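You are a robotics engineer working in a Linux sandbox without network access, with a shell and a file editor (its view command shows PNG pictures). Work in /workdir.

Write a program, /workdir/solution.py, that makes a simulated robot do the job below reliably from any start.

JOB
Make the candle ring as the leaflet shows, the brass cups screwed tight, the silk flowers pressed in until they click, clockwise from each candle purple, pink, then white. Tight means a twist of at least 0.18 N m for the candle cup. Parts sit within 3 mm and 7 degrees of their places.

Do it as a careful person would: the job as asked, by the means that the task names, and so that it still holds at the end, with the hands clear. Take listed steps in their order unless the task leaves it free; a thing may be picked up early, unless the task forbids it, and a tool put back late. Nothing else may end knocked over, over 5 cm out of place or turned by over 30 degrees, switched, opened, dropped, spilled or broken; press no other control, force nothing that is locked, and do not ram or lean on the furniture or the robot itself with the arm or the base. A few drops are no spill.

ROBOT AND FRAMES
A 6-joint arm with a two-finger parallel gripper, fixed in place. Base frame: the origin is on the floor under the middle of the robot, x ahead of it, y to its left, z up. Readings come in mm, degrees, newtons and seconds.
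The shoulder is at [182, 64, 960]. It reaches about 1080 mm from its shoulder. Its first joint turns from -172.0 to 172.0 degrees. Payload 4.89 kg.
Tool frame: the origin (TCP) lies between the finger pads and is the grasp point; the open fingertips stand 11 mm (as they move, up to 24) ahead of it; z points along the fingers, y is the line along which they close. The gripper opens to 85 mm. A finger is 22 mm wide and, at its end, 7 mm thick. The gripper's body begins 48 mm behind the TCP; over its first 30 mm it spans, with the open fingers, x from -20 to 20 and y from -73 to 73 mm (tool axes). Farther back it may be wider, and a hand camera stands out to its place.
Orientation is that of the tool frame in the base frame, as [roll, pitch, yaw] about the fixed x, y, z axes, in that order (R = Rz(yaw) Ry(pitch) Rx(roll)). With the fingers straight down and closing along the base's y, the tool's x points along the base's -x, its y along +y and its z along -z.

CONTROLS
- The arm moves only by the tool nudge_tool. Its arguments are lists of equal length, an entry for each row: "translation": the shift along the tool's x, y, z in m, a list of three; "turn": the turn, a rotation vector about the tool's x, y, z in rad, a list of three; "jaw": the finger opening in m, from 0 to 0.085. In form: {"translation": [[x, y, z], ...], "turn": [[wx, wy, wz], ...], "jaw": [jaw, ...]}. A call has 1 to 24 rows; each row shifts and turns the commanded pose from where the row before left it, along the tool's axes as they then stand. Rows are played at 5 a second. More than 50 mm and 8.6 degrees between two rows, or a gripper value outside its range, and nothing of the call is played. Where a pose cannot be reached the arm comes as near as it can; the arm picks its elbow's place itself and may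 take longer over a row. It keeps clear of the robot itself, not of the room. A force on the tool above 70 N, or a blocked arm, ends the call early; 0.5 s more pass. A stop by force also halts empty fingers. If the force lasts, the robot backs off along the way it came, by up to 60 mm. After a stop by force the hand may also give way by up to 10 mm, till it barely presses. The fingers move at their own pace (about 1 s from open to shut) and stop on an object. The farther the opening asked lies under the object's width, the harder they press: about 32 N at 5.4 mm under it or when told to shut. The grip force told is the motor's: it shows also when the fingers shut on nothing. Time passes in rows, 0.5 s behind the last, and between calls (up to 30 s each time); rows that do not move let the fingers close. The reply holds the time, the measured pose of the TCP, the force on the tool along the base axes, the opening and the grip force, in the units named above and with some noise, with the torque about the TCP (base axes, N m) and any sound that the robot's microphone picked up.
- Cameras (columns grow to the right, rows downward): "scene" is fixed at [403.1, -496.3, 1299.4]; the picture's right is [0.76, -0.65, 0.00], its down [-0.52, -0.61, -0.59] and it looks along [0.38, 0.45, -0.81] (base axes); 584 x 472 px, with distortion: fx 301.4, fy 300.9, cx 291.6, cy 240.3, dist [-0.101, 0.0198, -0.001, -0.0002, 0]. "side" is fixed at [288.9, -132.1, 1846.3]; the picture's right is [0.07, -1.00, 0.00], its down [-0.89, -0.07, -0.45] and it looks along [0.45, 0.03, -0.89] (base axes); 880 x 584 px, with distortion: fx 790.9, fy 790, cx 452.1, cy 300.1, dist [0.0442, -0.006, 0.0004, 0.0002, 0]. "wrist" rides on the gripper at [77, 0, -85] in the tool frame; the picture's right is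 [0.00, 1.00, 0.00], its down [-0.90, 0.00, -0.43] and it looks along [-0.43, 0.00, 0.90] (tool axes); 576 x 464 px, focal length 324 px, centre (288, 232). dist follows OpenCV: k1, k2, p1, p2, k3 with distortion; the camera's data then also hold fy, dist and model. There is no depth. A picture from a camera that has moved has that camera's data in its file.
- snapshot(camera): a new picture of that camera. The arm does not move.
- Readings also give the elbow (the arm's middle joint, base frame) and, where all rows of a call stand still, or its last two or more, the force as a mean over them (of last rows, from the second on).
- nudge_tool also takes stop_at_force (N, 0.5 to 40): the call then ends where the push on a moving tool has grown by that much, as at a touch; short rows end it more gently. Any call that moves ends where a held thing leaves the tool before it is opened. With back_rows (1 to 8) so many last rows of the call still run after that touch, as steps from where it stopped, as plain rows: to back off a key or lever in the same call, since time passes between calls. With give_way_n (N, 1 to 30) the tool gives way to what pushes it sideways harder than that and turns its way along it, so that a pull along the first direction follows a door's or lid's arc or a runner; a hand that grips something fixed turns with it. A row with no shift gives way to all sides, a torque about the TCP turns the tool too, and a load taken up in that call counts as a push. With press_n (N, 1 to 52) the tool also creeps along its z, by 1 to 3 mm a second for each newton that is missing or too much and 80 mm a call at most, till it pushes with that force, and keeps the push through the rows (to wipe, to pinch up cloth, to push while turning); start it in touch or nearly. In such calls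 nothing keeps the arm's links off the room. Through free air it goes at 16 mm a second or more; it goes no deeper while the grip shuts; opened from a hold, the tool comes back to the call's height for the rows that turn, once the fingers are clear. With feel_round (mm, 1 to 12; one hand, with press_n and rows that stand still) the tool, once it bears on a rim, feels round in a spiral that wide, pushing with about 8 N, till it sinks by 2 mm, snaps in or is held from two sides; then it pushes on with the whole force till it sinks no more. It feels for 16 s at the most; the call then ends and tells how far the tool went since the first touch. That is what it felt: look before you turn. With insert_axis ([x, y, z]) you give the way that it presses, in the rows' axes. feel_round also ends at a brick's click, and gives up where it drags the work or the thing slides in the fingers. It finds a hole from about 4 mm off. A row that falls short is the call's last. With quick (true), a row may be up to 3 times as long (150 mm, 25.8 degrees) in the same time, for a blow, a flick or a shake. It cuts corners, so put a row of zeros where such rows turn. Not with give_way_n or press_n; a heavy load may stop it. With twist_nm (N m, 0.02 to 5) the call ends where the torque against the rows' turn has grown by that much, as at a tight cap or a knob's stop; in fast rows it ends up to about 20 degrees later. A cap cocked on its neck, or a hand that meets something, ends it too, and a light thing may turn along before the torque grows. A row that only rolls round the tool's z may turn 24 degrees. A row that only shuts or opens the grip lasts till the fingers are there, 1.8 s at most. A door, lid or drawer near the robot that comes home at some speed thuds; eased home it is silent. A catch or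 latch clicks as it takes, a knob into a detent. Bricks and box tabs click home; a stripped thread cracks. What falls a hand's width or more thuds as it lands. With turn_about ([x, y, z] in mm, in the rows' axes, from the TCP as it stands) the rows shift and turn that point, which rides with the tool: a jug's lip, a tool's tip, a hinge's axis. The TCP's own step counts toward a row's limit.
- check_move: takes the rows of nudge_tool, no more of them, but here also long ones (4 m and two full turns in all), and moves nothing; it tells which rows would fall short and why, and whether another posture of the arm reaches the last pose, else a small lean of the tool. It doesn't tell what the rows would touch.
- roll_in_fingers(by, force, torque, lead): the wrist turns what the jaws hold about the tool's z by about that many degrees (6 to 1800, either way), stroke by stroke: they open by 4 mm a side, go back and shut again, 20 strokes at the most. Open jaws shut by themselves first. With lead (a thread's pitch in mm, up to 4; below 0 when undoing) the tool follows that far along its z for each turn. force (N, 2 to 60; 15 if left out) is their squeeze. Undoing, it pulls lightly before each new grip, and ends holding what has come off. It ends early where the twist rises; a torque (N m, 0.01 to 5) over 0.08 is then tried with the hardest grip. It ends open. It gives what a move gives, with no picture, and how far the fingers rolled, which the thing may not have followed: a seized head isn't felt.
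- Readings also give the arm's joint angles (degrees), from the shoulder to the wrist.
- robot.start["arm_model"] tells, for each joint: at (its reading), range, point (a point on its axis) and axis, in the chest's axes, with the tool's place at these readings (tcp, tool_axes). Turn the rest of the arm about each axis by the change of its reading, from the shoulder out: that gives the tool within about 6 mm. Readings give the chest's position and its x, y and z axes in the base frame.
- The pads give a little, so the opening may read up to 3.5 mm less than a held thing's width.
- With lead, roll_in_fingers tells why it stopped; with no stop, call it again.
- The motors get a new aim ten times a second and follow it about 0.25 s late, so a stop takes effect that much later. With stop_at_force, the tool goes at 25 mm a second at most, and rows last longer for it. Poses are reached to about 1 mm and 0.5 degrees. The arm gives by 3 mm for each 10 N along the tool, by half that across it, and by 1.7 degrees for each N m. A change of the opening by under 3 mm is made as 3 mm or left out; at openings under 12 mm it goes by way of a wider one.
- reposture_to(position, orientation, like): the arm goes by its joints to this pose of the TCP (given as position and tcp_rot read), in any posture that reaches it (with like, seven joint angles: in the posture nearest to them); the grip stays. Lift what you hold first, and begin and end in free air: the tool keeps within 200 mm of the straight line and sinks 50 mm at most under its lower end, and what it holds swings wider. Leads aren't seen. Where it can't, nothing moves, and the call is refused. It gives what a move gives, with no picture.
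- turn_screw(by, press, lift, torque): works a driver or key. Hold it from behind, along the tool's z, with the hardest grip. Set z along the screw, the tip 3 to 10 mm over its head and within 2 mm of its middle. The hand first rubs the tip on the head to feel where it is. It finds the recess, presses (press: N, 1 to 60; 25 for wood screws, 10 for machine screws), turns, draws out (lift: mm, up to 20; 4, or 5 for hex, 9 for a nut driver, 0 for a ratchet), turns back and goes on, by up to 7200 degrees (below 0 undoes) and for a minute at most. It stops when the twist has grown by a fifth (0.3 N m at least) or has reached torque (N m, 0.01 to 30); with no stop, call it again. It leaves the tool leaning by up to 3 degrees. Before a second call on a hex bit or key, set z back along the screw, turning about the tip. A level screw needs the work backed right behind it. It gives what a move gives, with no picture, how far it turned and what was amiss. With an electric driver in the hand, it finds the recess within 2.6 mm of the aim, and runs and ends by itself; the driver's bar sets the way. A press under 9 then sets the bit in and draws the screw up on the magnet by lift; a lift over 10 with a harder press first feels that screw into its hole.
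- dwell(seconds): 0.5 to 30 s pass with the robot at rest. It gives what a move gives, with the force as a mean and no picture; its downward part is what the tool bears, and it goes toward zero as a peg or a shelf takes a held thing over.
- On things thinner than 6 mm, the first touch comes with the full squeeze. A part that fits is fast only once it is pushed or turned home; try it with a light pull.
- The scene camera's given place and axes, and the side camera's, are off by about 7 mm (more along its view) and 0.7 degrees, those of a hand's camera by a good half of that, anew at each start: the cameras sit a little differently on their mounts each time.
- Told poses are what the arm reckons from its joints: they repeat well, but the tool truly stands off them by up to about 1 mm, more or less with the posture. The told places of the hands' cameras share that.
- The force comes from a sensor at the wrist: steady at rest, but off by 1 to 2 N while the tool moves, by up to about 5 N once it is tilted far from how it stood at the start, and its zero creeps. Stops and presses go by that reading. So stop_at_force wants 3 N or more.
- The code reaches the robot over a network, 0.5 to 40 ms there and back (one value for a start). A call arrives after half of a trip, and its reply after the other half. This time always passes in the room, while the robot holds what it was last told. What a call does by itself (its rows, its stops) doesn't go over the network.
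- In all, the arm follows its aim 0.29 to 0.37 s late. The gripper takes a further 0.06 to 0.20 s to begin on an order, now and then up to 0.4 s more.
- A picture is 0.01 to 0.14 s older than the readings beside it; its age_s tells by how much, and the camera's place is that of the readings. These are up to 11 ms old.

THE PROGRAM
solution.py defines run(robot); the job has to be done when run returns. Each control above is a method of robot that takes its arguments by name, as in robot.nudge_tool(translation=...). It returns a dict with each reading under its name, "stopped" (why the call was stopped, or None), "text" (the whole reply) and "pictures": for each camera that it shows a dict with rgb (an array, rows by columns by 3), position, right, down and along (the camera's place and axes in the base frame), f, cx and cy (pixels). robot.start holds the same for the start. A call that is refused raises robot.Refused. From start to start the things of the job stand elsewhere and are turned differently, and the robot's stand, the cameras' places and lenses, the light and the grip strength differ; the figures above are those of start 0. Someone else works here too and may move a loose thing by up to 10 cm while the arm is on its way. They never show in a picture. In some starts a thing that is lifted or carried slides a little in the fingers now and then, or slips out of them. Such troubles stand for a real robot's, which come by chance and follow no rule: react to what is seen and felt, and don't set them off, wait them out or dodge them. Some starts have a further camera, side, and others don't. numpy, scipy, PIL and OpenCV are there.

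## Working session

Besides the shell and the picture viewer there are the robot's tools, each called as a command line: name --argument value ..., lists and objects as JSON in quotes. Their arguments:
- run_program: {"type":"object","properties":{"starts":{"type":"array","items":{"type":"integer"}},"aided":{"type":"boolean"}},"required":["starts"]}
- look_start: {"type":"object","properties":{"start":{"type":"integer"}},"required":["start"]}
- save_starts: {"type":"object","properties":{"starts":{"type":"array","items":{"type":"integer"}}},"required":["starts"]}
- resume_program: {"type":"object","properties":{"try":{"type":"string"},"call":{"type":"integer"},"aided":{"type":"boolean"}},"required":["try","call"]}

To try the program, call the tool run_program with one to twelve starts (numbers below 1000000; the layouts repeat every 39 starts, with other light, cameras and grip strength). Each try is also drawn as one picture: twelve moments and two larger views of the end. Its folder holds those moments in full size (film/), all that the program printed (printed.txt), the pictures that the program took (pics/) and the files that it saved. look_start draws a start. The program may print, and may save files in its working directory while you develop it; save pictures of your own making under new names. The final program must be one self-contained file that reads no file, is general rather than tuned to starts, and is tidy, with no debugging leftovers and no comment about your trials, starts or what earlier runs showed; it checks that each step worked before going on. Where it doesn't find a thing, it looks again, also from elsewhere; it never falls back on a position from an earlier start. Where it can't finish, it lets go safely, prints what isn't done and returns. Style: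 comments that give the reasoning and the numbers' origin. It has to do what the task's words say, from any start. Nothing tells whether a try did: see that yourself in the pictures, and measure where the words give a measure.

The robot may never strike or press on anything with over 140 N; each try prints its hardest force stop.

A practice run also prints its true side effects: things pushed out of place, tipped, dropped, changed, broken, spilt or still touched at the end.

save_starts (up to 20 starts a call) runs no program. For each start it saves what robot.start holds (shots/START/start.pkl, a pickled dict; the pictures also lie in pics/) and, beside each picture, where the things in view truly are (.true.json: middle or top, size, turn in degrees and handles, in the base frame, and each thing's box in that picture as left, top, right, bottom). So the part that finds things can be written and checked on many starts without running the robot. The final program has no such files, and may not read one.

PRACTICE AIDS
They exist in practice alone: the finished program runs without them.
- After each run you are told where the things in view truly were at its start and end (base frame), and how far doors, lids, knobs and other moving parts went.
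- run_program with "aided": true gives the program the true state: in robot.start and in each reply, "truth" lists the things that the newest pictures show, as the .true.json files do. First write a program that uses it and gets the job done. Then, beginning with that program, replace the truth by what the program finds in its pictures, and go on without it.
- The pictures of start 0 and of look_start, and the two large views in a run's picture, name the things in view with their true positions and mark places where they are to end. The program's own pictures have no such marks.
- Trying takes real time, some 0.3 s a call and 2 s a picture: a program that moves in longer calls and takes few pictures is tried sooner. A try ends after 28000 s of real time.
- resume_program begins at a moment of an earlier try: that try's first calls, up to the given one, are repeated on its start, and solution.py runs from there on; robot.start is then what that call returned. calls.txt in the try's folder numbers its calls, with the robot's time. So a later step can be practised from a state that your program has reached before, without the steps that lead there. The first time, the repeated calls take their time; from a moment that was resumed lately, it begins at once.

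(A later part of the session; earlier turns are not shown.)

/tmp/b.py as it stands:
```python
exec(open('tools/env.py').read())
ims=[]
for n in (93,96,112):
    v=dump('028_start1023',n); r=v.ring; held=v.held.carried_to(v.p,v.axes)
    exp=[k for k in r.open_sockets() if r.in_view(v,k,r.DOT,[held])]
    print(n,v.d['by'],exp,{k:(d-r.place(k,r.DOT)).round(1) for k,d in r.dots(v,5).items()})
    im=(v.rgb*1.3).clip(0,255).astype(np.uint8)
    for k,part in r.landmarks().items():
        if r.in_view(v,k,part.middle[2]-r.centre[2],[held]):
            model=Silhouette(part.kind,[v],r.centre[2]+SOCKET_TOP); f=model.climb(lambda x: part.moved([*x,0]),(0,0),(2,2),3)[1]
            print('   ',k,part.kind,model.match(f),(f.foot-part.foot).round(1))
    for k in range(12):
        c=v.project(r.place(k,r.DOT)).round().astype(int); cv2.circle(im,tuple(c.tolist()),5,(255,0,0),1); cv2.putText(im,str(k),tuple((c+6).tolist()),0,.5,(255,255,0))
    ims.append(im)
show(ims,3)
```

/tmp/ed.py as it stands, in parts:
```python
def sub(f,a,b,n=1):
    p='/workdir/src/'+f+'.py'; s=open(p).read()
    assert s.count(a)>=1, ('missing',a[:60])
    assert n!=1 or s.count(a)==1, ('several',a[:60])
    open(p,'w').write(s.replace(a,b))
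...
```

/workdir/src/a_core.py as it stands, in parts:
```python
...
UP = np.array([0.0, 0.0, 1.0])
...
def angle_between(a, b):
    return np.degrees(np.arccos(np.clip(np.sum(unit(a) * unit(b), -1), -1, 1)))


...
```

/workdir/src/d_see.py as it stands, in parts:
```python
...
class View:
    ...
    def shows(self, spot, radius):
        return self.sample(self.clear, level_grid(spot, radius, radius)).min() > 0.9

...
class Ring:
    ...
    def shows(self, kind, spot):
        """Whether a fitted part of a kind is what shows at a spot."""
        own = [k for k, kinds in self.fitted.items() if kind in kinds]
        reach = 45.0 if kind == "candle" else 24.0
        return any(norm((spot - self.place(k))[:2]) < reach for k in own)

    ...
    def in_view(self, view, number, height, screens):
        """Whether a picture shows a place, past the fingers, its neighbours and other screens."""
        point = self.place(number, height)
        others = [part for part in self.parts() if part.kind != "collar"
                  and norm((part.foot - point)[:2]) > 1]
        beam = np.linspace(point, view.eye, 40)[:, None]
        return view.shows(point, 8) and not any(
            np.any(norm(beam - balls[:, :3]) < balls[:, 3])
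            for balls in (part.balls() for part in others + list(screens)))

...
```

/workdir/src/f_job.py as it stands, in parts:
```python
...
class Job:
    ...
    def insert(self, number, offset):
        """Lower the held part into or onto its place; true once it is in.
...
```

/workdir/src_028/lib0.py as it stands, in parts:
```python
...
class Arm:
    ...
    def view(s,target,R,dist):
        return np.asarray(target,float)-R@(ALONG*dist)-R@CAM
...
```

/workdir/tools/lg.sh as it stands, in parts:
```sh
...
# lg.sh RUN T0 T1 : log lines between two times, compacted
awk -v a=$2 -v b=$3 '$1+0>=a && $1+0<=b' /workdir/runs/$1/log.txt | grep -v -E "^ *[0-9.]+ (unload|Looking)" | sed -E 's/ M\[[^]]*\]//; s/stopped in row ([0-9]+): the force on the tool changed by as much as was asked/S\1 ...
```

View /workdir/v/a.png

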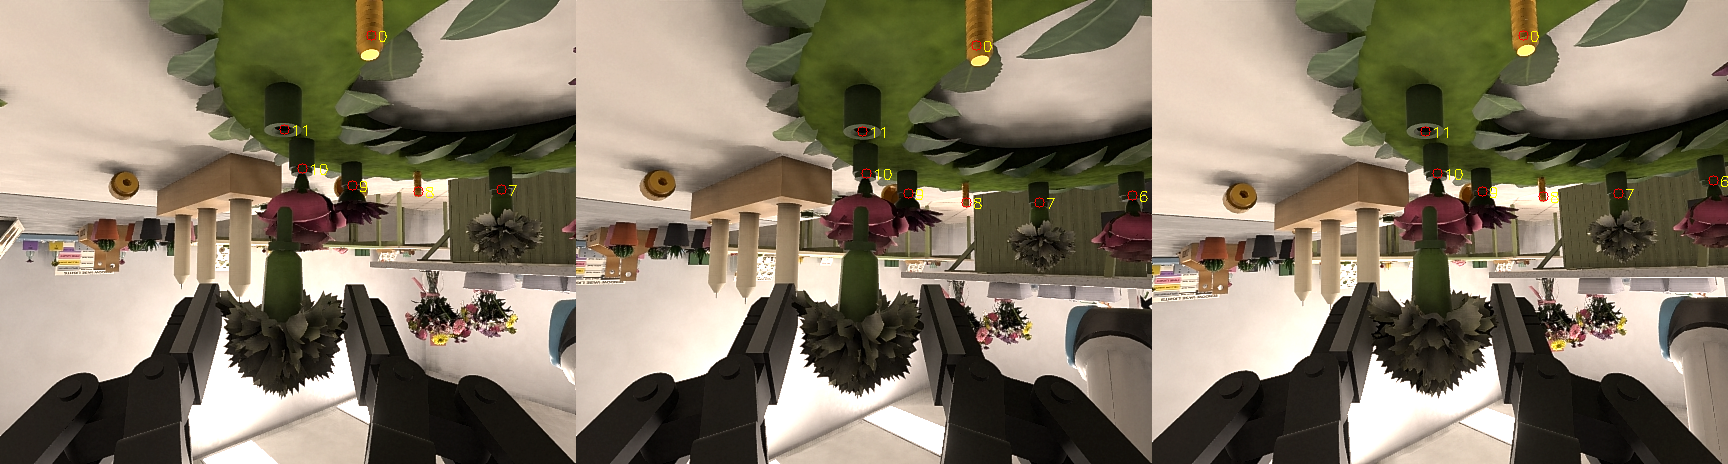

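```bash
cd /workdir && cat > /tmp/e.py <<'E'
import sys; sys.path.insert(0,'tools')
from ed import *
sub('d_see','''        """Whether a picture shows a place, past the fingers, its neighbours and other screens."""''','''        """Whether a picture looks down on a place, past the fingers, its neighbours and other screens."""''')
sub('d_see','''        return view.shows(point, 8) and not any(''','''        return view.shows(point, 8) and angle_between(view.eye - point, UP) < 74 and not any(''')
E
python /tmp/e.py && python /tmp/b.py
cat > /tmp/cfg.py <<'E'
DROP={'cup'}; CHANCE=0.55; MOST=1; ROWS=16; SEED=0; STOP='pink'; FLIP=False; SKIP=set()
E
./build.sh src/dev2.py src/dev3.py /tmp/cfg.py
```

```text
93 ['_fp3', 'new', 'fit_part', 'new', 'insert'] [11] {11: array([0.1, 0.1, 0. ])}
96 ['_fp3', 'new', 'fit_part', 'new', 'insert'] [11] {11: array([ 0.6, -0.7,  0. ])}
112 ['_fp3', 'new', 'fit_part', 'new', 'insert'] [11] {11: array([ 0.6, -0.7,  0. ])}
```

run_program --starts '[1025,1026,1027,1028,1029,1030,1031,1032]' --aided true

```text
start 1025: the program ran to its end; ended at 1270 s after 511 calls; force stops 0; side effects: none; picture: runs/029_start1025/film.png
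truly, at the start (base frame, mm): moss ring middle [739.0, -161.0, 761.0], turned -94.0 degrees; leaf collar middle [613.0, 59.0, 746.0], turned -82.0 degrees; dinner candle middle [782.0, 246.0, 811.0], turned -85.0 degrees; leaf collar middle [751.0, 380.0, 746.0], turned 159.0 degrees; dinner candle middle [789.0, 166.0, 811.0], turned -85.0 degrees; leaf collar middle [680.0, 270.0, 746.0], turned -76.0 degrees; dinner candle middle [796.0, 87.0, 811.0], turned -85.0 degrees; candle cup middle [705.0, 79.0, 758.0], turned -93.0 degrees; candle cup middle [939.0, 150.0, 754.0], turned 2.0 degrees; candle cup middle [647.0, 370.0, 754.0], turned -17.0 degrees; silk chrysanthemum middle [865.0, -392.0, 761.0], turned 155.0 degrees; silk chrysanthemum middle [704.0, -454.0, 767.0], turned -90.0 degrees; silk chrysanthemum middle [786.0, -536.0, 767.0], turned -90.0 degrees; silk rose middle [622.0, -456.0, 777.0], turned -90.0 degrees; silk rose middle [704.0, -538.0, 777.0], turned -90.0 degrees; silk rose middle [979.0, -524.0, 771.0], turned 24.0 degrees
truly, at the end (base frame, mm): moss ring middle [736.0, -160.0, 761.0], turned -94.0 degrees; leaf collar middle [850.0, -169.0, 768.0], turned -96.0 degrees; dinner candle middle [783.0, 246.0, 811.0], turned -85.0 degrees; leaf collar middle [684.0, -58.0, 768.0], turned 124.0 degrees; dinner candle middle [789.0, 166.0, 811.0], turned -85.0 degrees; leaf collar middle [670.0, -256.0, 768.0], turned -124.0 degrees; dinner candle middle [796.0, 87.0, 811.0], turned -85.0 degrees; candle cup middle [850.0, -168.0, 792.0], turned 135.0 degrees; candle cup middle [684.0, -57.0, 792.0], turned 149.0 degrees; candle cup middle [671.0, -256.0, 792.0], turned -20.0 degrees; silk chrysanthemum middle [865.0, -392.0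, 761.0], turned 155.0 degrees; silk chrysanthemum middle [704.0, -454.0, 767.0], turned -90.0 degrees; silk chrysanthemum middle [786.0, -536.0, 767.0], turned -90.0 degrees; silk rose middle [622.0, -456.0, 777.0], turned -90.0 degrees; silk rose middle [704.0, -538.0, 777.0], turned -90.0 degrees; silk rose middle [979.0, -524.0, 771.0], turned 24.0 degrees
Looking again: a move was cut short: forced drop.
Looking again: a move was cut short: forced drop.
Looking again: the cup is not where it was.
Looking again: a move was cut short: forced drop.
Looking again: a move was cut short: stopped in row 6: the held thing left the tool; the commanded pose is now the measured one.
The candle test is over

start 1026: the program ran to its end; ended at 1341 s after 662 calls; force stops 0; side effects: none; picture: runs/029_start1026/film.png
truly, at the start (base frame, mm): moss ring middle [704.0, 50.0, 761.0], turned -90.0 degrees; leaf collar middle [602.0, 265.0, 746.0], turned -77.0 degrees; dinner candle middle [755.0, 439.0, 811.0], turned -93.0 degrees; leaf collar middle [603.0, 367.0, 746.0], turned 12.0 degrees; dinner candle middle [751.0, 359.0, 811.0], turned -93.0 degrees; leaf collar middle [634.0, 487.0, 746.0], turned -115.0 degrees; dinner candle middle [747.0, 279.0, 811.0], turned -93.0 degrees; candle cup middle [681.0, 256.0, 754.0], turned -128.0 degrees; candle cup middle [837.0, 282.0, 754.0], turned 129.0 degrees; candle cup middle [685.0, 389.0, 754.0], turned -103.0 degrees; silk chrysanthemum middle [817.0, -314.0, 761.0], turned -25.0 degrees; silk chrysanthemum middle [654.0, -254.0, 767.0], turned -90.0 degrees; silk chrysanthemum middle [736.0, -336.0, 767.0], turned -90.0 degrees; silk rose middle [553.0, -457.0, 771.0], turned -105.0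 degrees; silk rose middle [654.0, -338.0, 777.0], turned -90.0 degrees; silk rose middle [841.0, -192.0, 771.0], turned 141.0 degrees
truly, at the end (base frame, mm): moss ring middle [702.0, 50.0, 761.0], turned -90.0 degrees; leaf collar middle [816.0, 50.0, 768.0], turned -100.0 degrees; dinner candle middle [756.0, 439.0, 811.0], turned -93.0 degrees; leaf collar middle [643.0, -49.0, 768.0], turned -22.0 degrees; dinner candle middle [752.0, 359.0, 811.0], turned -93.0 degrees; leaf collar middle [644.0, 149.0, 768.0], turned -142.0 degrees; dinner candle middle [747.0, 279.0, 811.0], turned -93.0 degrees; candle cup middle [816.0, 49.0, 792.0], turned 88.0 degrees; candle cup middle [643.0, -49.0, 792.0], turned 112.0 degrees; candle cup middle [731.0, 789.0, 754.0], turned -113.0 degrees; silk chrysanthemum middle [817.0, -314.0, 761.0], turned -25.0 degrees; silk chrysanthemum middle [654.0, -254.0, 767.0], turned -90.0 degrees; silk chrysanthemum middle [736.0, -336.0, 767.0], turned -90.0 degrees; silk rose middle [553.0, -457.0, 771.0], turned -105.0 degrees; silk rose middle [654.0, -338.0, 777.0], turned -90.0 degrees; silk rose middle [841.0, -192.0, 771.0], turned 141.0 degrees
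Looking again: a move was cut short: stopped in row 13: the held thing left the tool; the commanded pose is now the measured one.
Looking again: a move was cut short: forced drop.
Looking again: a move was cut short: forced drop.
Looking again: no cup was found.
Looking again: no cup was found.
Looking again: no cup was found.
Looking again: no cup was found.
Looking again: no cup was found.
Looking again: no cup was found.
Looking again: no cup was found.
Looking again: no cup was found.
Looking again: no cup was found.
Looking again: no cup was found.
Stopped: a step failed 10 times.
Not fitted: cup at place 8, pink at place 2, pink at place 6, pink at place 10, purple at place 1, purple at place 5, purple at place 9, white at place 3, white at place 7, white at place 11, candle at place 0, candle at place 4, candle at place 8

start 1027: the program ran to its end; ended at 1117 s after 466 calls; force stops 0; side effects: none; picture: runs/029_start1027/film.png
truly, at the start (base frame, mm): moss ring middle [641.0, -54.0, 761.0], turned -89.0 degrees; leaf collar middle [532.0, 158.0, 746.0], turned -92.0 degrees; dinner candle middle [700.0, 357.0, 811.0], turned -89.0 degrees; leaf collar middle [519.0, 301.0, 746.0], turned -87.0 degrees; dinner candle middle [701.0, 277.0, 811.0], turned -89.0 degrees; leaf collar middle [541.0, 429.0, 746.0], turned 108.0 degrees; dinner candle middle [702.0, 197.0, 811.0], turned -89.0 degrees; candle cup middle [625.0, 291.0, 754.0], turned -151.0 degrees; candle cup middle [849.0, 190.0, 754.0], turned -97.0 degrees; candle cup middle [606.0, 195.0, 754.0], turned 34.0 degrees; silk chrysanthemum middle [574.0, -576.0, 761.0], turned -150.0 degrees; silk chrysanthemum middle [470.0, -518.0, 761.0], turned -164.0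 degrees; silk chrysanthemum middle [685.0, -437.0, 767.0], turned -90.0 degrees; silk rose middle [522.0, -356.0, 777.0], turned -90.0 degrees; silk rose middle [691.0, -567.0, 771.0], turned 99.0 degrees; silk rose middle [686.0, -274.0, 777.0], turned -90.0 degrees
truly, at the end (base frame, mm): moss ring middle [641.0, -53.0, 761.0], turned -88.0 degrees; leaf collar middle [755.0, -49.0, 768.0], turned -106.0 degrees; dinner candle middle [700.0, 357.0, 811.0], turned -89.0 degrees; leaf collar middle [584.0, -154.0, 768.0], turned -140.0 degrees; dinner candle middle [701.0, 277.0, 811.0], turned -89.0 degrees; leaf collar middle [578.0, 44.0, 768.0], turned 75.0 degrees; dinner candle middle [702.0, 197.0, 811.0], turned -89.0 degrees; candle cup middle [585.0, -154.0, 792.0], turned -127.0 degrees; candle cup middle [579.0, 45.0, 792.0], turned -21.0 degrees; candle cup middle [754.0, -50.0, 792.0], turned 46.0 degrees; silk chrysanthemum middle [574.0, -576.0, 761.0], turned -150.0 degrees; silk chrysanthemum middle [470.0, -518.0, 761.0], turned -164.0 degrees; silk chrysanthemum middle [685.0, -437.0, 767.0], turned -90.0 degrees; silk rose middle [522.0, -356.0, 777.0], turned -90.0 degrees; silk rose middle [691.0, -567.0, 771.0], turned 99.0 degrees; silk rose middle [686.0, -274.0, 777.0], turned -90.0 degrees
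Looking again: the fingers did not close on the collar.
Looking again: a move was cut short: forced drop.
Looking again: a move was cut short: forced drop.
Looking again: a move was cut short: forced drop.
The candle test is over

start 1028: the program ran to its end; ended at 908 s after 327 calls; force stops 0; side effects: none; picture: runs/029_start1028/film.png
truly, at the start (base frame, mm): moss ring middle [665.0, -62.0, 761.0], turned -90.0 degrees; leaf collar middle [543.0, 164.0, 746.0], turned -91.0 degrees; dinner candle middle [713.0, 360.0, 811.0], turned -100.0 degrees; leaf collar middle [666.0, 479.0, 746.0], turned 85.0 degrees; dinner candle middle [700.0, 281.0, 811.0], turned -100.0 degrees; leaf collar middle [505.0, 313.0, 746.0], turned -1.0 degrees; dinner candle middle [686.0, 202.0, 811.0], turned -100.0 degrees; candle cup middle [834.0, 241.0, 754.0], turned 146.0 degrees; candle cup middle [602.0, 340.0, 754.0], turned 113.0 degrees; candle cup middle [508.0, 396.0, 754.0], turned 6.0 degrees; silk chrysanthemum middle [505.0, -271.0, 767.0], turned -88.0 degrees; silk chrysanthemum middle [787.0, -373.0, 761.0], turned 156.0 degrees; silk chrysanthemum middle [700.0, -475.0, 761.0], turned -68.0 degrees; silk rose middle [508.0, -354.0, 777.0], turned -88.0 degrees; silk rose middle [548.0, -569.0, 771.0], turned -29.0 degrees; silk rose middle [669.0, -267.0, 777.0], turned -88.0 degrees
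truly, at the end (base frame, mm): moss ring middle [661.0, -62.0, 761.0], turned -89.0 degrees; leaf collar middle [774.0, -61.0, 768.0], turned -114.0 degrees; dinner candle middle [713.0, 360.0, 811.0], turned -100.0 degrees; leaf collar middle [600.0, 36.0, 768.0], turned 58.0 degrees; dinner candle middle [700.0, 281.0, 811.0], turned -100.0 degrees; leaf collar middle [604.0, -163.0, 768.0], turned -61.0 degrees; dinner candle middle [686.0, 202.0, 811.0], turned -100.0 degrees; candle cup middle [600.0, 36.0, 792.0], turned 75.0 degrees; candle cup middle [604.0, -163.0, 792.0], turned 113.0 degrees; candle cup middle [775.0, -60.0, 792.0], turned -115.0 degrees; silk chrysanthemum middle [505.0, -271.0, 767.0], turned -88.0 degrees; silk chrysanthemum middle [787.0, -373.0, 761.0], turned 156.0 degrees; silk chrysanthemum middle [700.0, -475.0, 761.0], turned -68.0 degrees; silk rose middle [508.0, -354.0, 777.0], turned -88.0 degrees; silk rose middle [548.0, -569.0, 771.0], turned -29.0 degrees; silk rose middle [669.0, -267.0, 777.0], turned -88.0 degrees
Looking again: a move was cut short: forced drop.
Looking again: a move was cut short: forced drop.
The candle test is over

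start 1029: the program ran to its end; ended at 1424 s after 700 calls; force stops 0; side effects: cr cup1 on the floor; picture: runs/029_start1029/film.png
truly, at the start (base frame, mm): moss ring middle [719.0, -111.0, 761.0], turned -91.0 degrees; leaf collar middle [578.0, 100.0, 746.0], turned -90.0 degrees; dinner candle middle [752.0, 273.0, 811.0], turned -94.0 degrees; leaf collar middle [563.0, 208.0, 746.0], turned -91.0 degrees; dinner candle middle [746.0, 193.0, 811.0], turned -94.0 degrees; leaf collar middle [635.0, 322.0, 746.0], turned -128.0 degrees; dinner candle middle [740.0, 113.0, 811.0], turned -94.0 degrees; candle cup middle [651.0, 160.0, 754.0], turned 70.0 degrees; candle cup middle [546.0, 386.0, 754.0], turned -132.0 degrees; candle cup middle [909.0, 226.0, 754.0], turned 69.0 degrees; silk chrysanthemum middle [572.0, -322.0, 767.0], turned -90.0 degrees; silk chrysanthemum middle [654.0, -404.0, 767.0], turned -90.0 degrees; silk chrysanthemum middle [736.0, -486.0, 767.0], turned -90.0 degrees; silk rose middle [507.0, -480.0, 771.0], turned 148.0 degrees; silk rose middle [654.0, -488.0, 777.0], turned -90.0 degrees; silk rose middle [821.0, -336.0, 771.0], turned 58.0 degrees
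truly, at the end (base frame, mm): moss ring middle [719.0, -110.0, 761.0], turned -91.0 degrees; leaf collar middle [832.0, -113.0, 768.0], turned -96.0 degrees; dinner candle middle [752.0, 273.0, 811.0], turned -94.0 degrees; leaf collar middle [658.0, -208.0, 768.0], turned -129.0 degrees; dinner candle middle [746.0, 193.0, 811.0], turned -94.0 degrees; leaf collar middle [662.0, -10.0, 768.0], turned -153.0 degrees; dinner candle middle [740.0, 113.0, 811.0], turned -94.0 degrees; candle cup middle [832.0, -113.0, 792.0], turned 68.0 degrees; candle cup middle [52.0, 1148.0, 18.0], turned 4.0 degrees; candle cup middle [657.0, -209.0, 792.0], turned -88.0 degrees; silk chrysanthemum middle [572.0, -322.0, 767.0], turned -90.0 degrees; silk chrysanthemum middle [654.0, -404.0, 767.0], turned -90.0 degrees; silk chrysanthemum middle [736.0, -486.0, 767.0], turned -90.0 degrees; silk rose middle [507.0, -480.0, 771.0], turned 148.0 degrees; silk rose middle [654.0, -488.0, 777.0], turned -90.0 degrees; silk rose middle [821.0, -336.0, 771.0], turned 58.0 degrees
Looking again: the collar is not where it was.
Looking again: a move was cut short: forced drop.
Looking again: a move was cut short: forced drop.
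Looking again: the cup is not where it was.
Looking again: the cup is not where it was.
Looking again: no cup was found.
Looking again: no cup was found.
Looking again: no cup was found.
Looking again: no cup was found.
Looking again: no cup was found.
Looking again: no cup was found.
Looking again: no cup was found.
Looking again: no cup was found.
Looking again: no cup was found.
Looking again: no cup was found.
Stopped: a step failed 10 times.
Not fitted: cup at place 8, pink at place 2, pink at place 6, pink at place 10, purple at place 1, purple at place 5, purple at place 9, white at place 3, white at place 7, white at place 11, candle at place 0, candle at place 4, candle at place 8

start 1030: the program ran to its end; ended at 975 s after 382 calls; force stops 0; side effects: none; picture: runs/029_start1030/film.png
truly, at the start (base frame, mm): moss ring middle [643.0, -156.0, 761.0], turned -88.0 degrees; leaf collar middle [506.0, 59.0, 746.0], turned -89.0 degrees; dinner candle middle [707.0, 246.0, 811.0], turned -90.0 degrees; leaf collar middle [527.0, 162.0, 746.0], turned -77.0 degrees; dinner candle middle [708.0, 166.0, 811.0], turned -90.0 degrees; leaf collar middle [562.0, 337.0, 746.0], turned -30.0 degrees; dinner candle middle [708.0, 86.0, 811.0], turned -90.0 degrees; candle cup middle [791.0, 93.0, 754.0], turned -165.0 degrees; candle cup middle [617.0, 195.0, 754.0], turned 36.0 degrees; candle cup middle [654.0, 320.0, 754.0], turned -84.0 degrees; silk chrysanthemum middle [507.0, -386.0, 767.0], turned -86.0 degrees; silk chrysanthemum middle [594.0, -462.0, 767.0], turned -86.0 degrees; silk chrysanthemum middle [863.0, -475.0, 761.0], turned 81.0 degrees; silk rose middle [513.0, -469.0, 777.0], turned -86.0 degrees; silk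 rose middle [601.0, -545.0, 777.0], turned -86.0 degrees; silk rose middle [671.0, -375.0, 777.0], turned -86.0 degrees
truly, at the end (base frame, mm): moss ring middle [643.0, -155.0, 761.0], turned -88.0 degrees; leaf collar middle [757.0, -152.0, 768.0], turned -104.0 degrees; dinner candle middle [708.0, 246.0, 811.0], turned -90.0 degrees; leaf collar middle [588.0, -256.0, 768.0], turned -122.0 degrees; dinner candle middle [708.0, 166.0, 811.0], turned -90.0 degrees; leaf collar middle [581.0, -57.0, 768.0], turned -75.0 degrees; dinner candle middle [708.0, 86.0, 811.0], turned -90.0 degrees; candle cup middle [580.0, -58.0, 792.0], turned -107.0 degrees; candle cup middle [756.0, -151.0, 792.0], turned 0.0 degrees; candle cup middle [587.0, -257.0, 792.0], turned -71.0 degrees; silk chrysanthemum middle [507.0, -386.0, 767.0], turned -86.0 degrees; silk chrysanthemum middle [594.0, -462.0, 767.0], turned -86.0 degrees; silk chrysanthemum middle [863.0, -475.0, 761.0], turned 81.0 degrees; silk rose middle [513.0, -469.0, 777.0], turned -86.0 degrees; silk rose middle [601.0, -545.0, 777.0], turned -86.0 degrees; silk rose middle [671.0, -375.0, 777.0], turned -86.0 degrees
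Looking again: a move was cut short: forced drop.
Looking again: a move was cut short: forced drop.
Looking again: a move was cut short: forced drop.
The candle test is over

start 1031: the program ran to its end; ended at 969 s after 382 calls; force stops 0; side effects: none; picture: runs/029_start1031/film.png
truly, at the start (base frame, mm): moss ring middle [704.0, 50.0, 761.0], turned -90.0 degrees; leaf collar middle [948.0, 353.0, 746.0], turned -148.0 degrees; dinner candle middle [718.0, 431.0, 811.0], turned -81.0 degrees; leaf collar middle [596.0, 332.0, 746.0], turned -110.0 degrees; dinner candle middle [731.0, 352.0, 811.0], turned -81.0 degrees; leaf collar middle [570.0, 582.0, 746.0], turned -171.0 degrees; dinner candle middle [743.0, 273.0, 811.0], turned -81.0 degrees; candle cup middle [538.0, 468.0, 754.0], turned 90.0 degrees; candle cup middle [640.0, 455.0, 754.0], turned -114.0 degrees; candle cup middle [647.0, 541.0, 754.0], turned -100.0 degrees; silk chrysanthemum middle [558.0, -160.0, 767.0], turned -96.0 degrees; silk chrysanthemum middle [613.0, -444.0, 761.0], turned 30.0 degrees; silk chrysanthemum middle [770.0, -464.0, 761.0], turned -140.0 degrees; silk rose middle [550.0, -243.0, 777.0], turned -96.0 degrees; silk rose middle [817.0, -249.0, 771.0], turned 89.0 degrees; silk rose middle [836.0, -169.0, 771.0], turned 152.0 degrees
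truly, at the end (base frame, mm): moss ring middle [704.0, 51.0, 761.0], turned -90.0 degrees; leaf collar middle [645.0, 151.0, 768.0], turned -155.0 degrees; dinner candle middle [719.0, 431.0, 811.0], turned -81.0 degrees; leaf collar middle [817.0, 50.0, 768.0], turned -130.0 degrees; dinner candle middle [731.0, 352.0, 811.0], turned -81.0 degrees; leaf collar middle [644.0, -47.0, 768.0], turned 132.0 degrees; dinner candle middle [743.0, 273.0, 811.0], turned -81.0 degrees; candle cup middle [818.0, 50.0, 792.0], turned 97.0 degrees; candle cup middle [644.0, -48.0, 792.0], turned 97.0 degrees; candle cup middle [646.0, 151.0, 792.0], turned -147.0 degrees; silk chrysanthemum middle [558.0, -160.0, 767.0], turned -96.0 degrees; silk chrysanthemum middle [613.0, -444.0, 761.0], turned 30.0 degrees; silk chrysanthemum middle [770.0, -464.0, 761.0], turned -140.0 degrees; silk rose middle [550.0, -243.0, 777.0], turned -96.0 degrees; silk rose middle [817.0, -249.0, 771.0], turned 89.0 degrees; silk rose middle [836.0, -169.0, 771.0], turned 152.0 degrees
Looking again: the cup is not where it was.
Looking again: a move was cut short: forced drop.
Looking again: a move was cut short: forced drop.
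The candle test is over

start 1032: the program ran to its end; ended at 1238 s after 625 calls; force stops 0; side effects: cr cup1 on the floor; picture: runs/029_start1032/film.png
truly, at the start (base frame, mm): moss ring middle [700.0, -5.0, 761.0], turned -88.0 degrees; leaf collar middle [605.0, 267.0, 746.0], turned -61.0 degrees; dinner candle middle [751.0, 379.0, 811.0], turned -89.0 degrees; leaf collar middle [864.0, 463.0, 746.0], turned 177.0 degrees; dinner candle middle [752.0, 299.0, 811.0], turned -89.0 degrees; leaf collar middle [625.0, 381.0, 746.0], turned 3.0 degrees; dinner candle middle [753.0, 219.0, 811.0], turned -89.0 degrees; candle cup middle [633.0, 492.0, 754.0], turned -75.0 degrees; candle cup middle [511.0, 349.0, 754.0], turned 161.0 degrees; candle cup middle [857.0, 312.0, 754.0], turned 40.0 degrees; silk chrysanthemum middle [567.0, -217.0, 767.0], turned -90.0 degrees; silk chrysanthemum middle [649.0, -299.0, 767.0], turned -90.0 degrees; silk chrysanthemum middle [768.0, -397.0, 761.0], turned 143.0 degrees; silk rose middle [567.0, -301.0, 777.0], turned -90.0 degrees; silk rose middle [649.0, -383.0, 777.0], turned -90.0 degrees; silk rose middle [869.0, -324.0, 771.0], turned 31.0 degrees
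truly, at the end (base frame, mm): moss ring middle [700.0, -6.0, 761.0], turned -89.0 degrees; leaf collar middle [813.0, -3.0, 768.0], turned -84.0 degrees; dinner candle middle [751.0, 379.0, 811.0], turned -89.0 degrees; leaf collar middle [637.0, 92.0, 768.0], turned 154.0 degrees; dinner candle middle [752.0, 299.0, 811.0], turned -89.0 degrees; leaf collar middle [643.0, -107.0, 768.0], turned -41.0 degrees; dinner candle middle [753.0, 219.0, 811.0], turned -89.0 degrees; candle cup middle [813.0, -4.0, 792.0], turned -115.0 degrees; candle cup middle [286.0, 341.0, 14.0], turned -58.0 degrees; candle cup middle [643.0, -108.0, 792.0], turned -44.0 degrees; silk chrysanthemum middle [567.0, -217.0, 767.0], turned -90.0 degrees; silk chrysanthemum middle [649.0, -299.0, 767.0], turned -90.0 degrees; silk chrysanthemum middle [768.0, -397.0, 761.0], turned 143.0 degrees; silk rose middle [567.0, -301.0, 777.0], turned -90.0 degrees; silk rose middle [649.0, -383.0, 777.0], turned -90.0 degrees; silk rose middle [869.0, -324.0, 771.0], turned 31.0 degrees
Looking again: the collar is not where it was.
Looking again: a move was cut short: forced drop.
Looking again: a move was cut short: forced drop.
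Looking again: no cup was found.
Looking again: no cup was found.
Looking again: no cup was found.
Looking again: no cup was found.
Looking again: no cup was found.
Looking again: no cup was found.
Looking again: no cup was found.
Looking again: no cup was found.
Looking again: no cup was found.
Looking again: no cup was found.
Stopped: a step failed 10 times.
Not fitted: cup at place 8, pink at place 2, pink at place 6, pink at place 10, purple at place 1, purple at place 5, purple at place 9, white at place 3, white at place 7, white at place 11, candle at place 0, candle at place 4, candle at place 8
```

```bash
cd /workdir; for d in runs/029_*; do echo "== $d"; grep -E "DROPPED|left the tool|pick \(<cup|survey" $d/log.txt | grep -v -E "! |Looking" | sed -E 's/survey.*V[0-9]+ (0\.)/survey \1/; s/[0-9.]+<(candle|collar|pink|purple|white)[^>]*>//g; s/holders.*//; s/ -> None.*//; s/M\[[^]]*\]//; s/; the comm.*//' | tr -s ' ' | awk '/DROPPED|left the tool/{print prev; print; n=1; next} n==1&&/survey/{print; n=0} {prev=$0}' | cut -c1-150; done | head -90
```

```text
== runs/029_start1025
 264.2 pick (<cup [703.9 78.8 739.3] t0.0 y0> <G sl0 w28>)
 268.5 DROPPED cup at [ 734.3 -144.8 963.7]
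 293.8 survey 0.70<cup [ 706.5 -197.1 775.3] t180.0 y0> 0.75<cup [663.5 363.6 753.3] t90.0 y166> 0.71<cup [955.5 147.9 753.3] t90.0 y180> 
 564.8 pick (<cup [663.3 363.1 753.3] t90.0 y164> <G sl-54 w28>)
 569.5 DROPPED cup at [668.9 206.2 817.5]
 594.4 survey 0.66<cup [954.9 148.4 753.3] t90.0 y180> 0.59<cup [645.9 298.4 775.3] t180.0 y0> 
 965.0 pick (<cup [603.5 265.6 753.3] t90.0 y163> <G sl48 w28>)
 970.2 DROPPED cup at [633.9 233.2 866.3]
 996.4 survey 0.61<cup [672.1 216.3 775.3] t180.0 y0> 
1033.7 pick (<cup [673.6 218.8 775.3] t180.0 y0> <G sl-144 w28>)
1035.4 reply [669.5 200.3 867.4] F[0.3, 0.6, 2.1] w0.0 ['heard: thud', 'stopped in row 6: the held thing left the tool']
1058.9 survey 0.69<cup [681.8 237.5 753.3] t90.0 y-152> 
== runs/029_start1026
 60.7 survey 0.69<cup [669.4 241.1 752.7] t90.0 y54> 0.63<cup [681.3 368.4 752.7] t90.0 y80> 0.46<cup [825.9 295.8 752.7] t90.0 y-52> 
 202.3 reply [643.1 148.8 843.8] F[0.2, -0.1, 1.0] w0.0 ['stopped in row 13: the held thing left the tool']
 228.0 survey 0.73<cup [670.8 240.8 752.7] t90.0 y54> 0.75<cup [680.7 370.1 752.7] t90.0 y80> 0.77<cup [825.8 296.4 752.7] t90.0 y-54> 
 407.2 pick (<cup [670.4 288.2 764.9] t131.8 y-86> <G sl-132 w28>)
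 412.5 DROPPED cup at [630.2 350.7 797.3]
 437.3 survey 0.77<cup [680.9 369.7 752.7] t90.0 y80> 0.76<cup [825.9 296. 752.7] t90.0 y-54> 0.68<cup [548.5 147. 738.7] t0.0 y0> 
 658.0 pick (<cup [680.4 369.8 752.7] t90.0 y78> <G sl-90 w36>)
 661.6 DROPPED cup at [673.6 385.4 863.6]
 688.3 survey 0.76<cup [825.2 294.3 752.7] t90.0 y-54> 
== runs/029_start1027
 289.2 pick (<cup [621.4 205.1 753.3] t90.0 y-146> <G sl-54 w28>)
 292.3 DROPPED cup at [592.9 185.5 879.4]
 315.8 survey 0.79<cup [607.1 260.4 753.3] t90.0 y46> 0.78<cup [595.4 307.3 753.3] t90.0 y32> 0.69<cup [848.5 173.2 753.3] t90.0 y80> 
 604.0 pick (<cup [593.9 308.2 753.3] t90.0 y29> <G sl-90 w36>)
 608.7 DROPPED cup at [591.4 316.9 862. ]
 633.0 survey 0.68<cup [850.6 173.6 753.3] t90.0 y86> 0.72<cup [511.7 443.1 753.3] t90.0 y114> 
 893.1 pick (<cup [847.1 171.2 753.3] t90.0 y83> <G sl48 w28>)
 896.6 DROPPED cup at [846.9 182.8 940.2]
 921.1 survey 0.72<cup [838.9 290.6 753.3] t90.0 y114> 
== runs/029_start1028
 454.6 pick (<cup [594.9 356.8 753.7] t90.0 y-66> <G sl54 w28>)
 459.2 DROPPED cup at [578.8 326.8 846.2]
 484.8 survey 0.75<cup [820.1 252. 753.7] t90.0 y-34> 0.65<cup [498.2 357.7 753.7] t90.0 y100> 
 714.9 pick (<cup [818.9 251.9 753.7] t90.0 y-35> <G sl-90 w36>)
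 719.8 DROPPED cup at [732.6 245.8 974.5]
 744.6 survey 0.23<cup [760.3 269.4 739.7] t0.0 y0> 
== runs/029_start1029
 286.3 pick (<cup [533.9 372.5 753.5] t90.0 y48> <G sl102 w28>)
 291.7 DROPPED cup at [608.9 292.6 869.9]
 318.5 survey 0.66<cup [657.2 175.4 753.5] t90.0 y-112> 0.70<cup [915. 243.5 753.5] t90.0 y-106> 
 588.9 pick (<cup [915.5 243.5 753.5] t90.0 y-111> <G sl-60 w28>)
 592.3 DROPPED cup at [ 902. 214. 1018.]
 617.1 survey 0.75<cup [865.5 104. 753.5] t90.0 y100> 
== runs/029_start1030
 232.1 pick (<cup [631.7 205.3 753.8] t90.0 y-146> <G sl48 w28>)
 235.6 DROPPED cup at [605.7 172. 850.7]
 262.3 survey - 0.76<cup [499.4 265.8 753.8] t90.0 y134> 0.76<cup [775.4 88.9 753.8] t90.0 y14> 0.71<cup [655.6 302.8 753.8] t90.0 y94> 
 488.1 pick (<cup [655.6 302.3 753.8] t90.0 y96> <G sl-90 w36>)
 493.2 DROPPED cup at [638.3 234.3 864.9]
 518.2 survey 0.31<cup [773.6 89.6 753.8] t90.0 y14> 0.79<cup [494. 182.1 753.8] t90.0 y166> 
 738.6 pick (<cup [773.1 88.6 753.8] t90.0 y14> <G sl-60 w28>)
 743.4 DROPPED cup at [585. 24.8 967.3]
 770.7 survey - 0.64<cup [613.8 251.7 753.8] t90.0 y60> 
== runs/029_start1031
 493.2 pick (<cup [632.7 438. 753.4] t90.0 y66> <G sl54 w28>)
 499.6 DROPPED cup at [638. 427.8 995.2]
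 523.3 survey 0.72<cup [660.9 472.5 753.4] t90.0 y120> 0.65<cup [643.8 523.4 753.4] t90.0 y80> 
 753.0 pick (<cup [644.3 522.4 753.4] t90.0 y80> <G sl-96 w28>)
 757.4 DROPPED cup at [595.8 363.8 801.8]
 782.3 survey 0.61<cup [636.1 298.5 753.4] t90.0 y-60> 
== runs/029_start1032
 275.6 pick (<cup [494.5 354.3 753.2] t90.0 y-18> <G sl48 w28>)
 279.9 DROPPED cup at [585.6 348.2 831.4]
 303.3 survey 0.69<cup [871.7 323.2 753.2] t90.0 y-140> 0.64<cup [637.8 474.3 753.2] t90.0 y106> 
 591.0 pick (<cup [872.2 323.2 753.2] t90.0 y-140> <G sl-90 w36>)
 594.7 DROPPED cup at [809.8 325.8 973.2]
 618.9 survey 0.63<cup [874.9 342.4 739.2] t0.0 y0> 
```

```bash
cd /workdir && for f in runs/0{14,15,17,18,19,20,21,22,23,24,26,27,28,29}_*/log.txt; do awk -v f=$f '/ pick \(/{t=$1; p=$0} /reply.*left the tool/{ match(p,/<[a-z]+/); k=substr(p,RSTART+1,RLENGTH-1); print substr(f,6,14), k, "dt", $1-t, $3,$4,$5,$6}' $f 2>/dev/null; done | tr -s ' ' | cut -c1-80
```

```text
014_start39/lo collar dt 6.5 [ 808.3 -155.6 846.4]
014_start39/lo white dt 3.3 [ 775.7 -250.4 936.
015_start49/lo collar dt 5.1 [ 645.4 -198.9 847.1]
015_start52/lo collar dt 2.6 [625.3 250.6 948.4] F[-0.5,
017_start43/lo collar dt 66.8 [599.5 193.3 773.3] F[-0.4,
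017_start45/lo collar dt 2.5 [631.2 58.3 832.6] F[1.4,
017_start48/lo collar dt 4.7 [561. 381.6 872.4] F[0.6,
017_start56/lo collar dt 59.1 [951.1 351. 774. ]
017_start56/lo collar dt 59.7 [571. 270. 776.5] F[-2.6,
017_start56/lo collar dt 59.4 [584.8 261.6 776.4] F[-2.5,
017_start56/lo collar dt 56.6 [608.7 261.4 776.4] F[-1.9,
018_start56/lo collar dt 46 [580.2 292.1 778.3] F[-0.4,
018_start56/lo collar dt 58.7 [583.8 289. 781. ]
019_start43/lo collar dt 62.5 [607.9 179.2 768.6] F[4.9,
019_start56/lo collar dt 2.8 [620.3 308.4 855.1] F[0.3,
019_start56/lo collar dt 2.7 [589.5 393. 867.1] F[-1.1,
020_start46/lo collar dt 58.6 [673.1 379.4 765.9] F[0.6,
022_start56/lo collar dt 40 [573.3 350.6 772.4] F[-0.3,
022_start56/lo collar dt 84.1 [639.3 333.3 771.4] F[1.4,
023_start49/lo cup dt 35.1 [597.2 120.1 814.3] F[-0.7,
023_start70/lo pink dt 1.5 [ 611. -401.6 871.3]
023_start70/lo white dt 1.6 [ 735.8 -289.2 851.8]
023_start70/lo white dt 1.7 [ 748.4 -257.9 853.9]
023_start72/lo cup dt 166 [745.9 365.3 803.4] F[-1.2,
024_start1018/ purple dt 1.3 [ 595.5 -539.4 860.9]
024_start1046/ purple dt 1.6 [ 588.8 -574.1 866.7]
027_start1018/ pink dt 74.9 [ 715.7 -258.1 823.7]
027_start1046/ pink dt 14.6 [ 584.6 -564.2 826.4]
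029_start1025/ cup dt 1.7 [669.5 200.3 867.4] F[0.3,
029_start1026/ collar dt 2.9 [643.1 148.8 843.8] F[0.2,
```

```bash
cd /workdir && for d in runs/029_*; do grep -E -B4 "Looking again: the (cup is not|fingers did not|collar is not)" $d/log.txt | grep -v -E "  ! |^--" | sed -E 's/recentre \(<([a-z]+) (\[[^]]*\])[^>]*>/rec \2/; s/M\[[^]]*\]//; s/inspect \(<[^>]*>\)/inspect/; s/regrasp.*->/regrasp/' | tr -s ' ' | cut -c1-170 | sed "s/^/${d#runs/029_start} /"; done
```

```text
1025  892.9 regrasp (<G sl48 w28> <cup [675.1 73.5 739.3] t0.0 y0>) 
1025  904.7 rec [689.3 213.3 753.3] (V75)) -> ([-1.] <cup [713.3 200.3 753.3] t90.0 y150>) 
1025  904.7 Looking again: the cup is not where it was.
1027  169.9 inspect -> <collar [541.2 428.5 739.3] t0.0 y0> V25 
1027  173.8 rec [541.2 428.5 739.3] (V26)) -> ([0.86] <collar [541.7 428. 739.3] t0.0 y0>) 
1027  187.3 Looking again: the fingers did not close on the collar.
1029  78.3 rise (<collar [571.2 100.4 756.7] t69.4 y-18>) -> 1.00 
1029  78.3 fit (collar [578.38 98.66 745.5 ] (V13 V14 V15)) -> ([ 0.54 -0.09 -0.09] <collar [571.2 100.4 756.7] t69.4 y-18>) 
1029  78.3 Looking again: the collar is not where it was.
1029  653.4 regrasp (<G sl-54 w28> <cup [612.9 123.8 739.5] t0.0 y0>) 
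1029  665.5 rec [865.7 105.7 753.5] (V82)) -> ([0.74] <cup [867.7 100.5 753.5] t90.0 y109>) 
1029  665.5 Looking again: the cup is not where it was.
1029  724.0 regrasp (<G sl-54 w28> <cup [613.1 124.1 739.5] t0.0 y0>) 
1029  735.2 rec [865.5 104.8 753.5] (V99)) -> ([0.75] <cup [866.5 99.3 753.5] t90.0 y106>) 
1029  735.2 Looking again: the cup is not where it was.
1031  236.8 regrasp (<G sl48 w28> <cup [597.3 344.8 739.4] t0.0 y0>) 
1031  242.3 rec [537.9 484.9 753.4] (V30)) -> ([-1.] <cup [546.4 485.4 753.4] t90.0 y-91>) 
1031  242.3 Looking again: the cup is not where it was.
1032  82.9 inspect -> <collar [606.1 266.9 739.2] t0.0 y0> V15 
1032  86.6 rec [606.1 266.9 739.2] (V16)) -> ([0.15] <collar [577.1 271.7 739.2] t0.0 y0>) 
1032  86.6 Looking again: the collar is not where it was.
```

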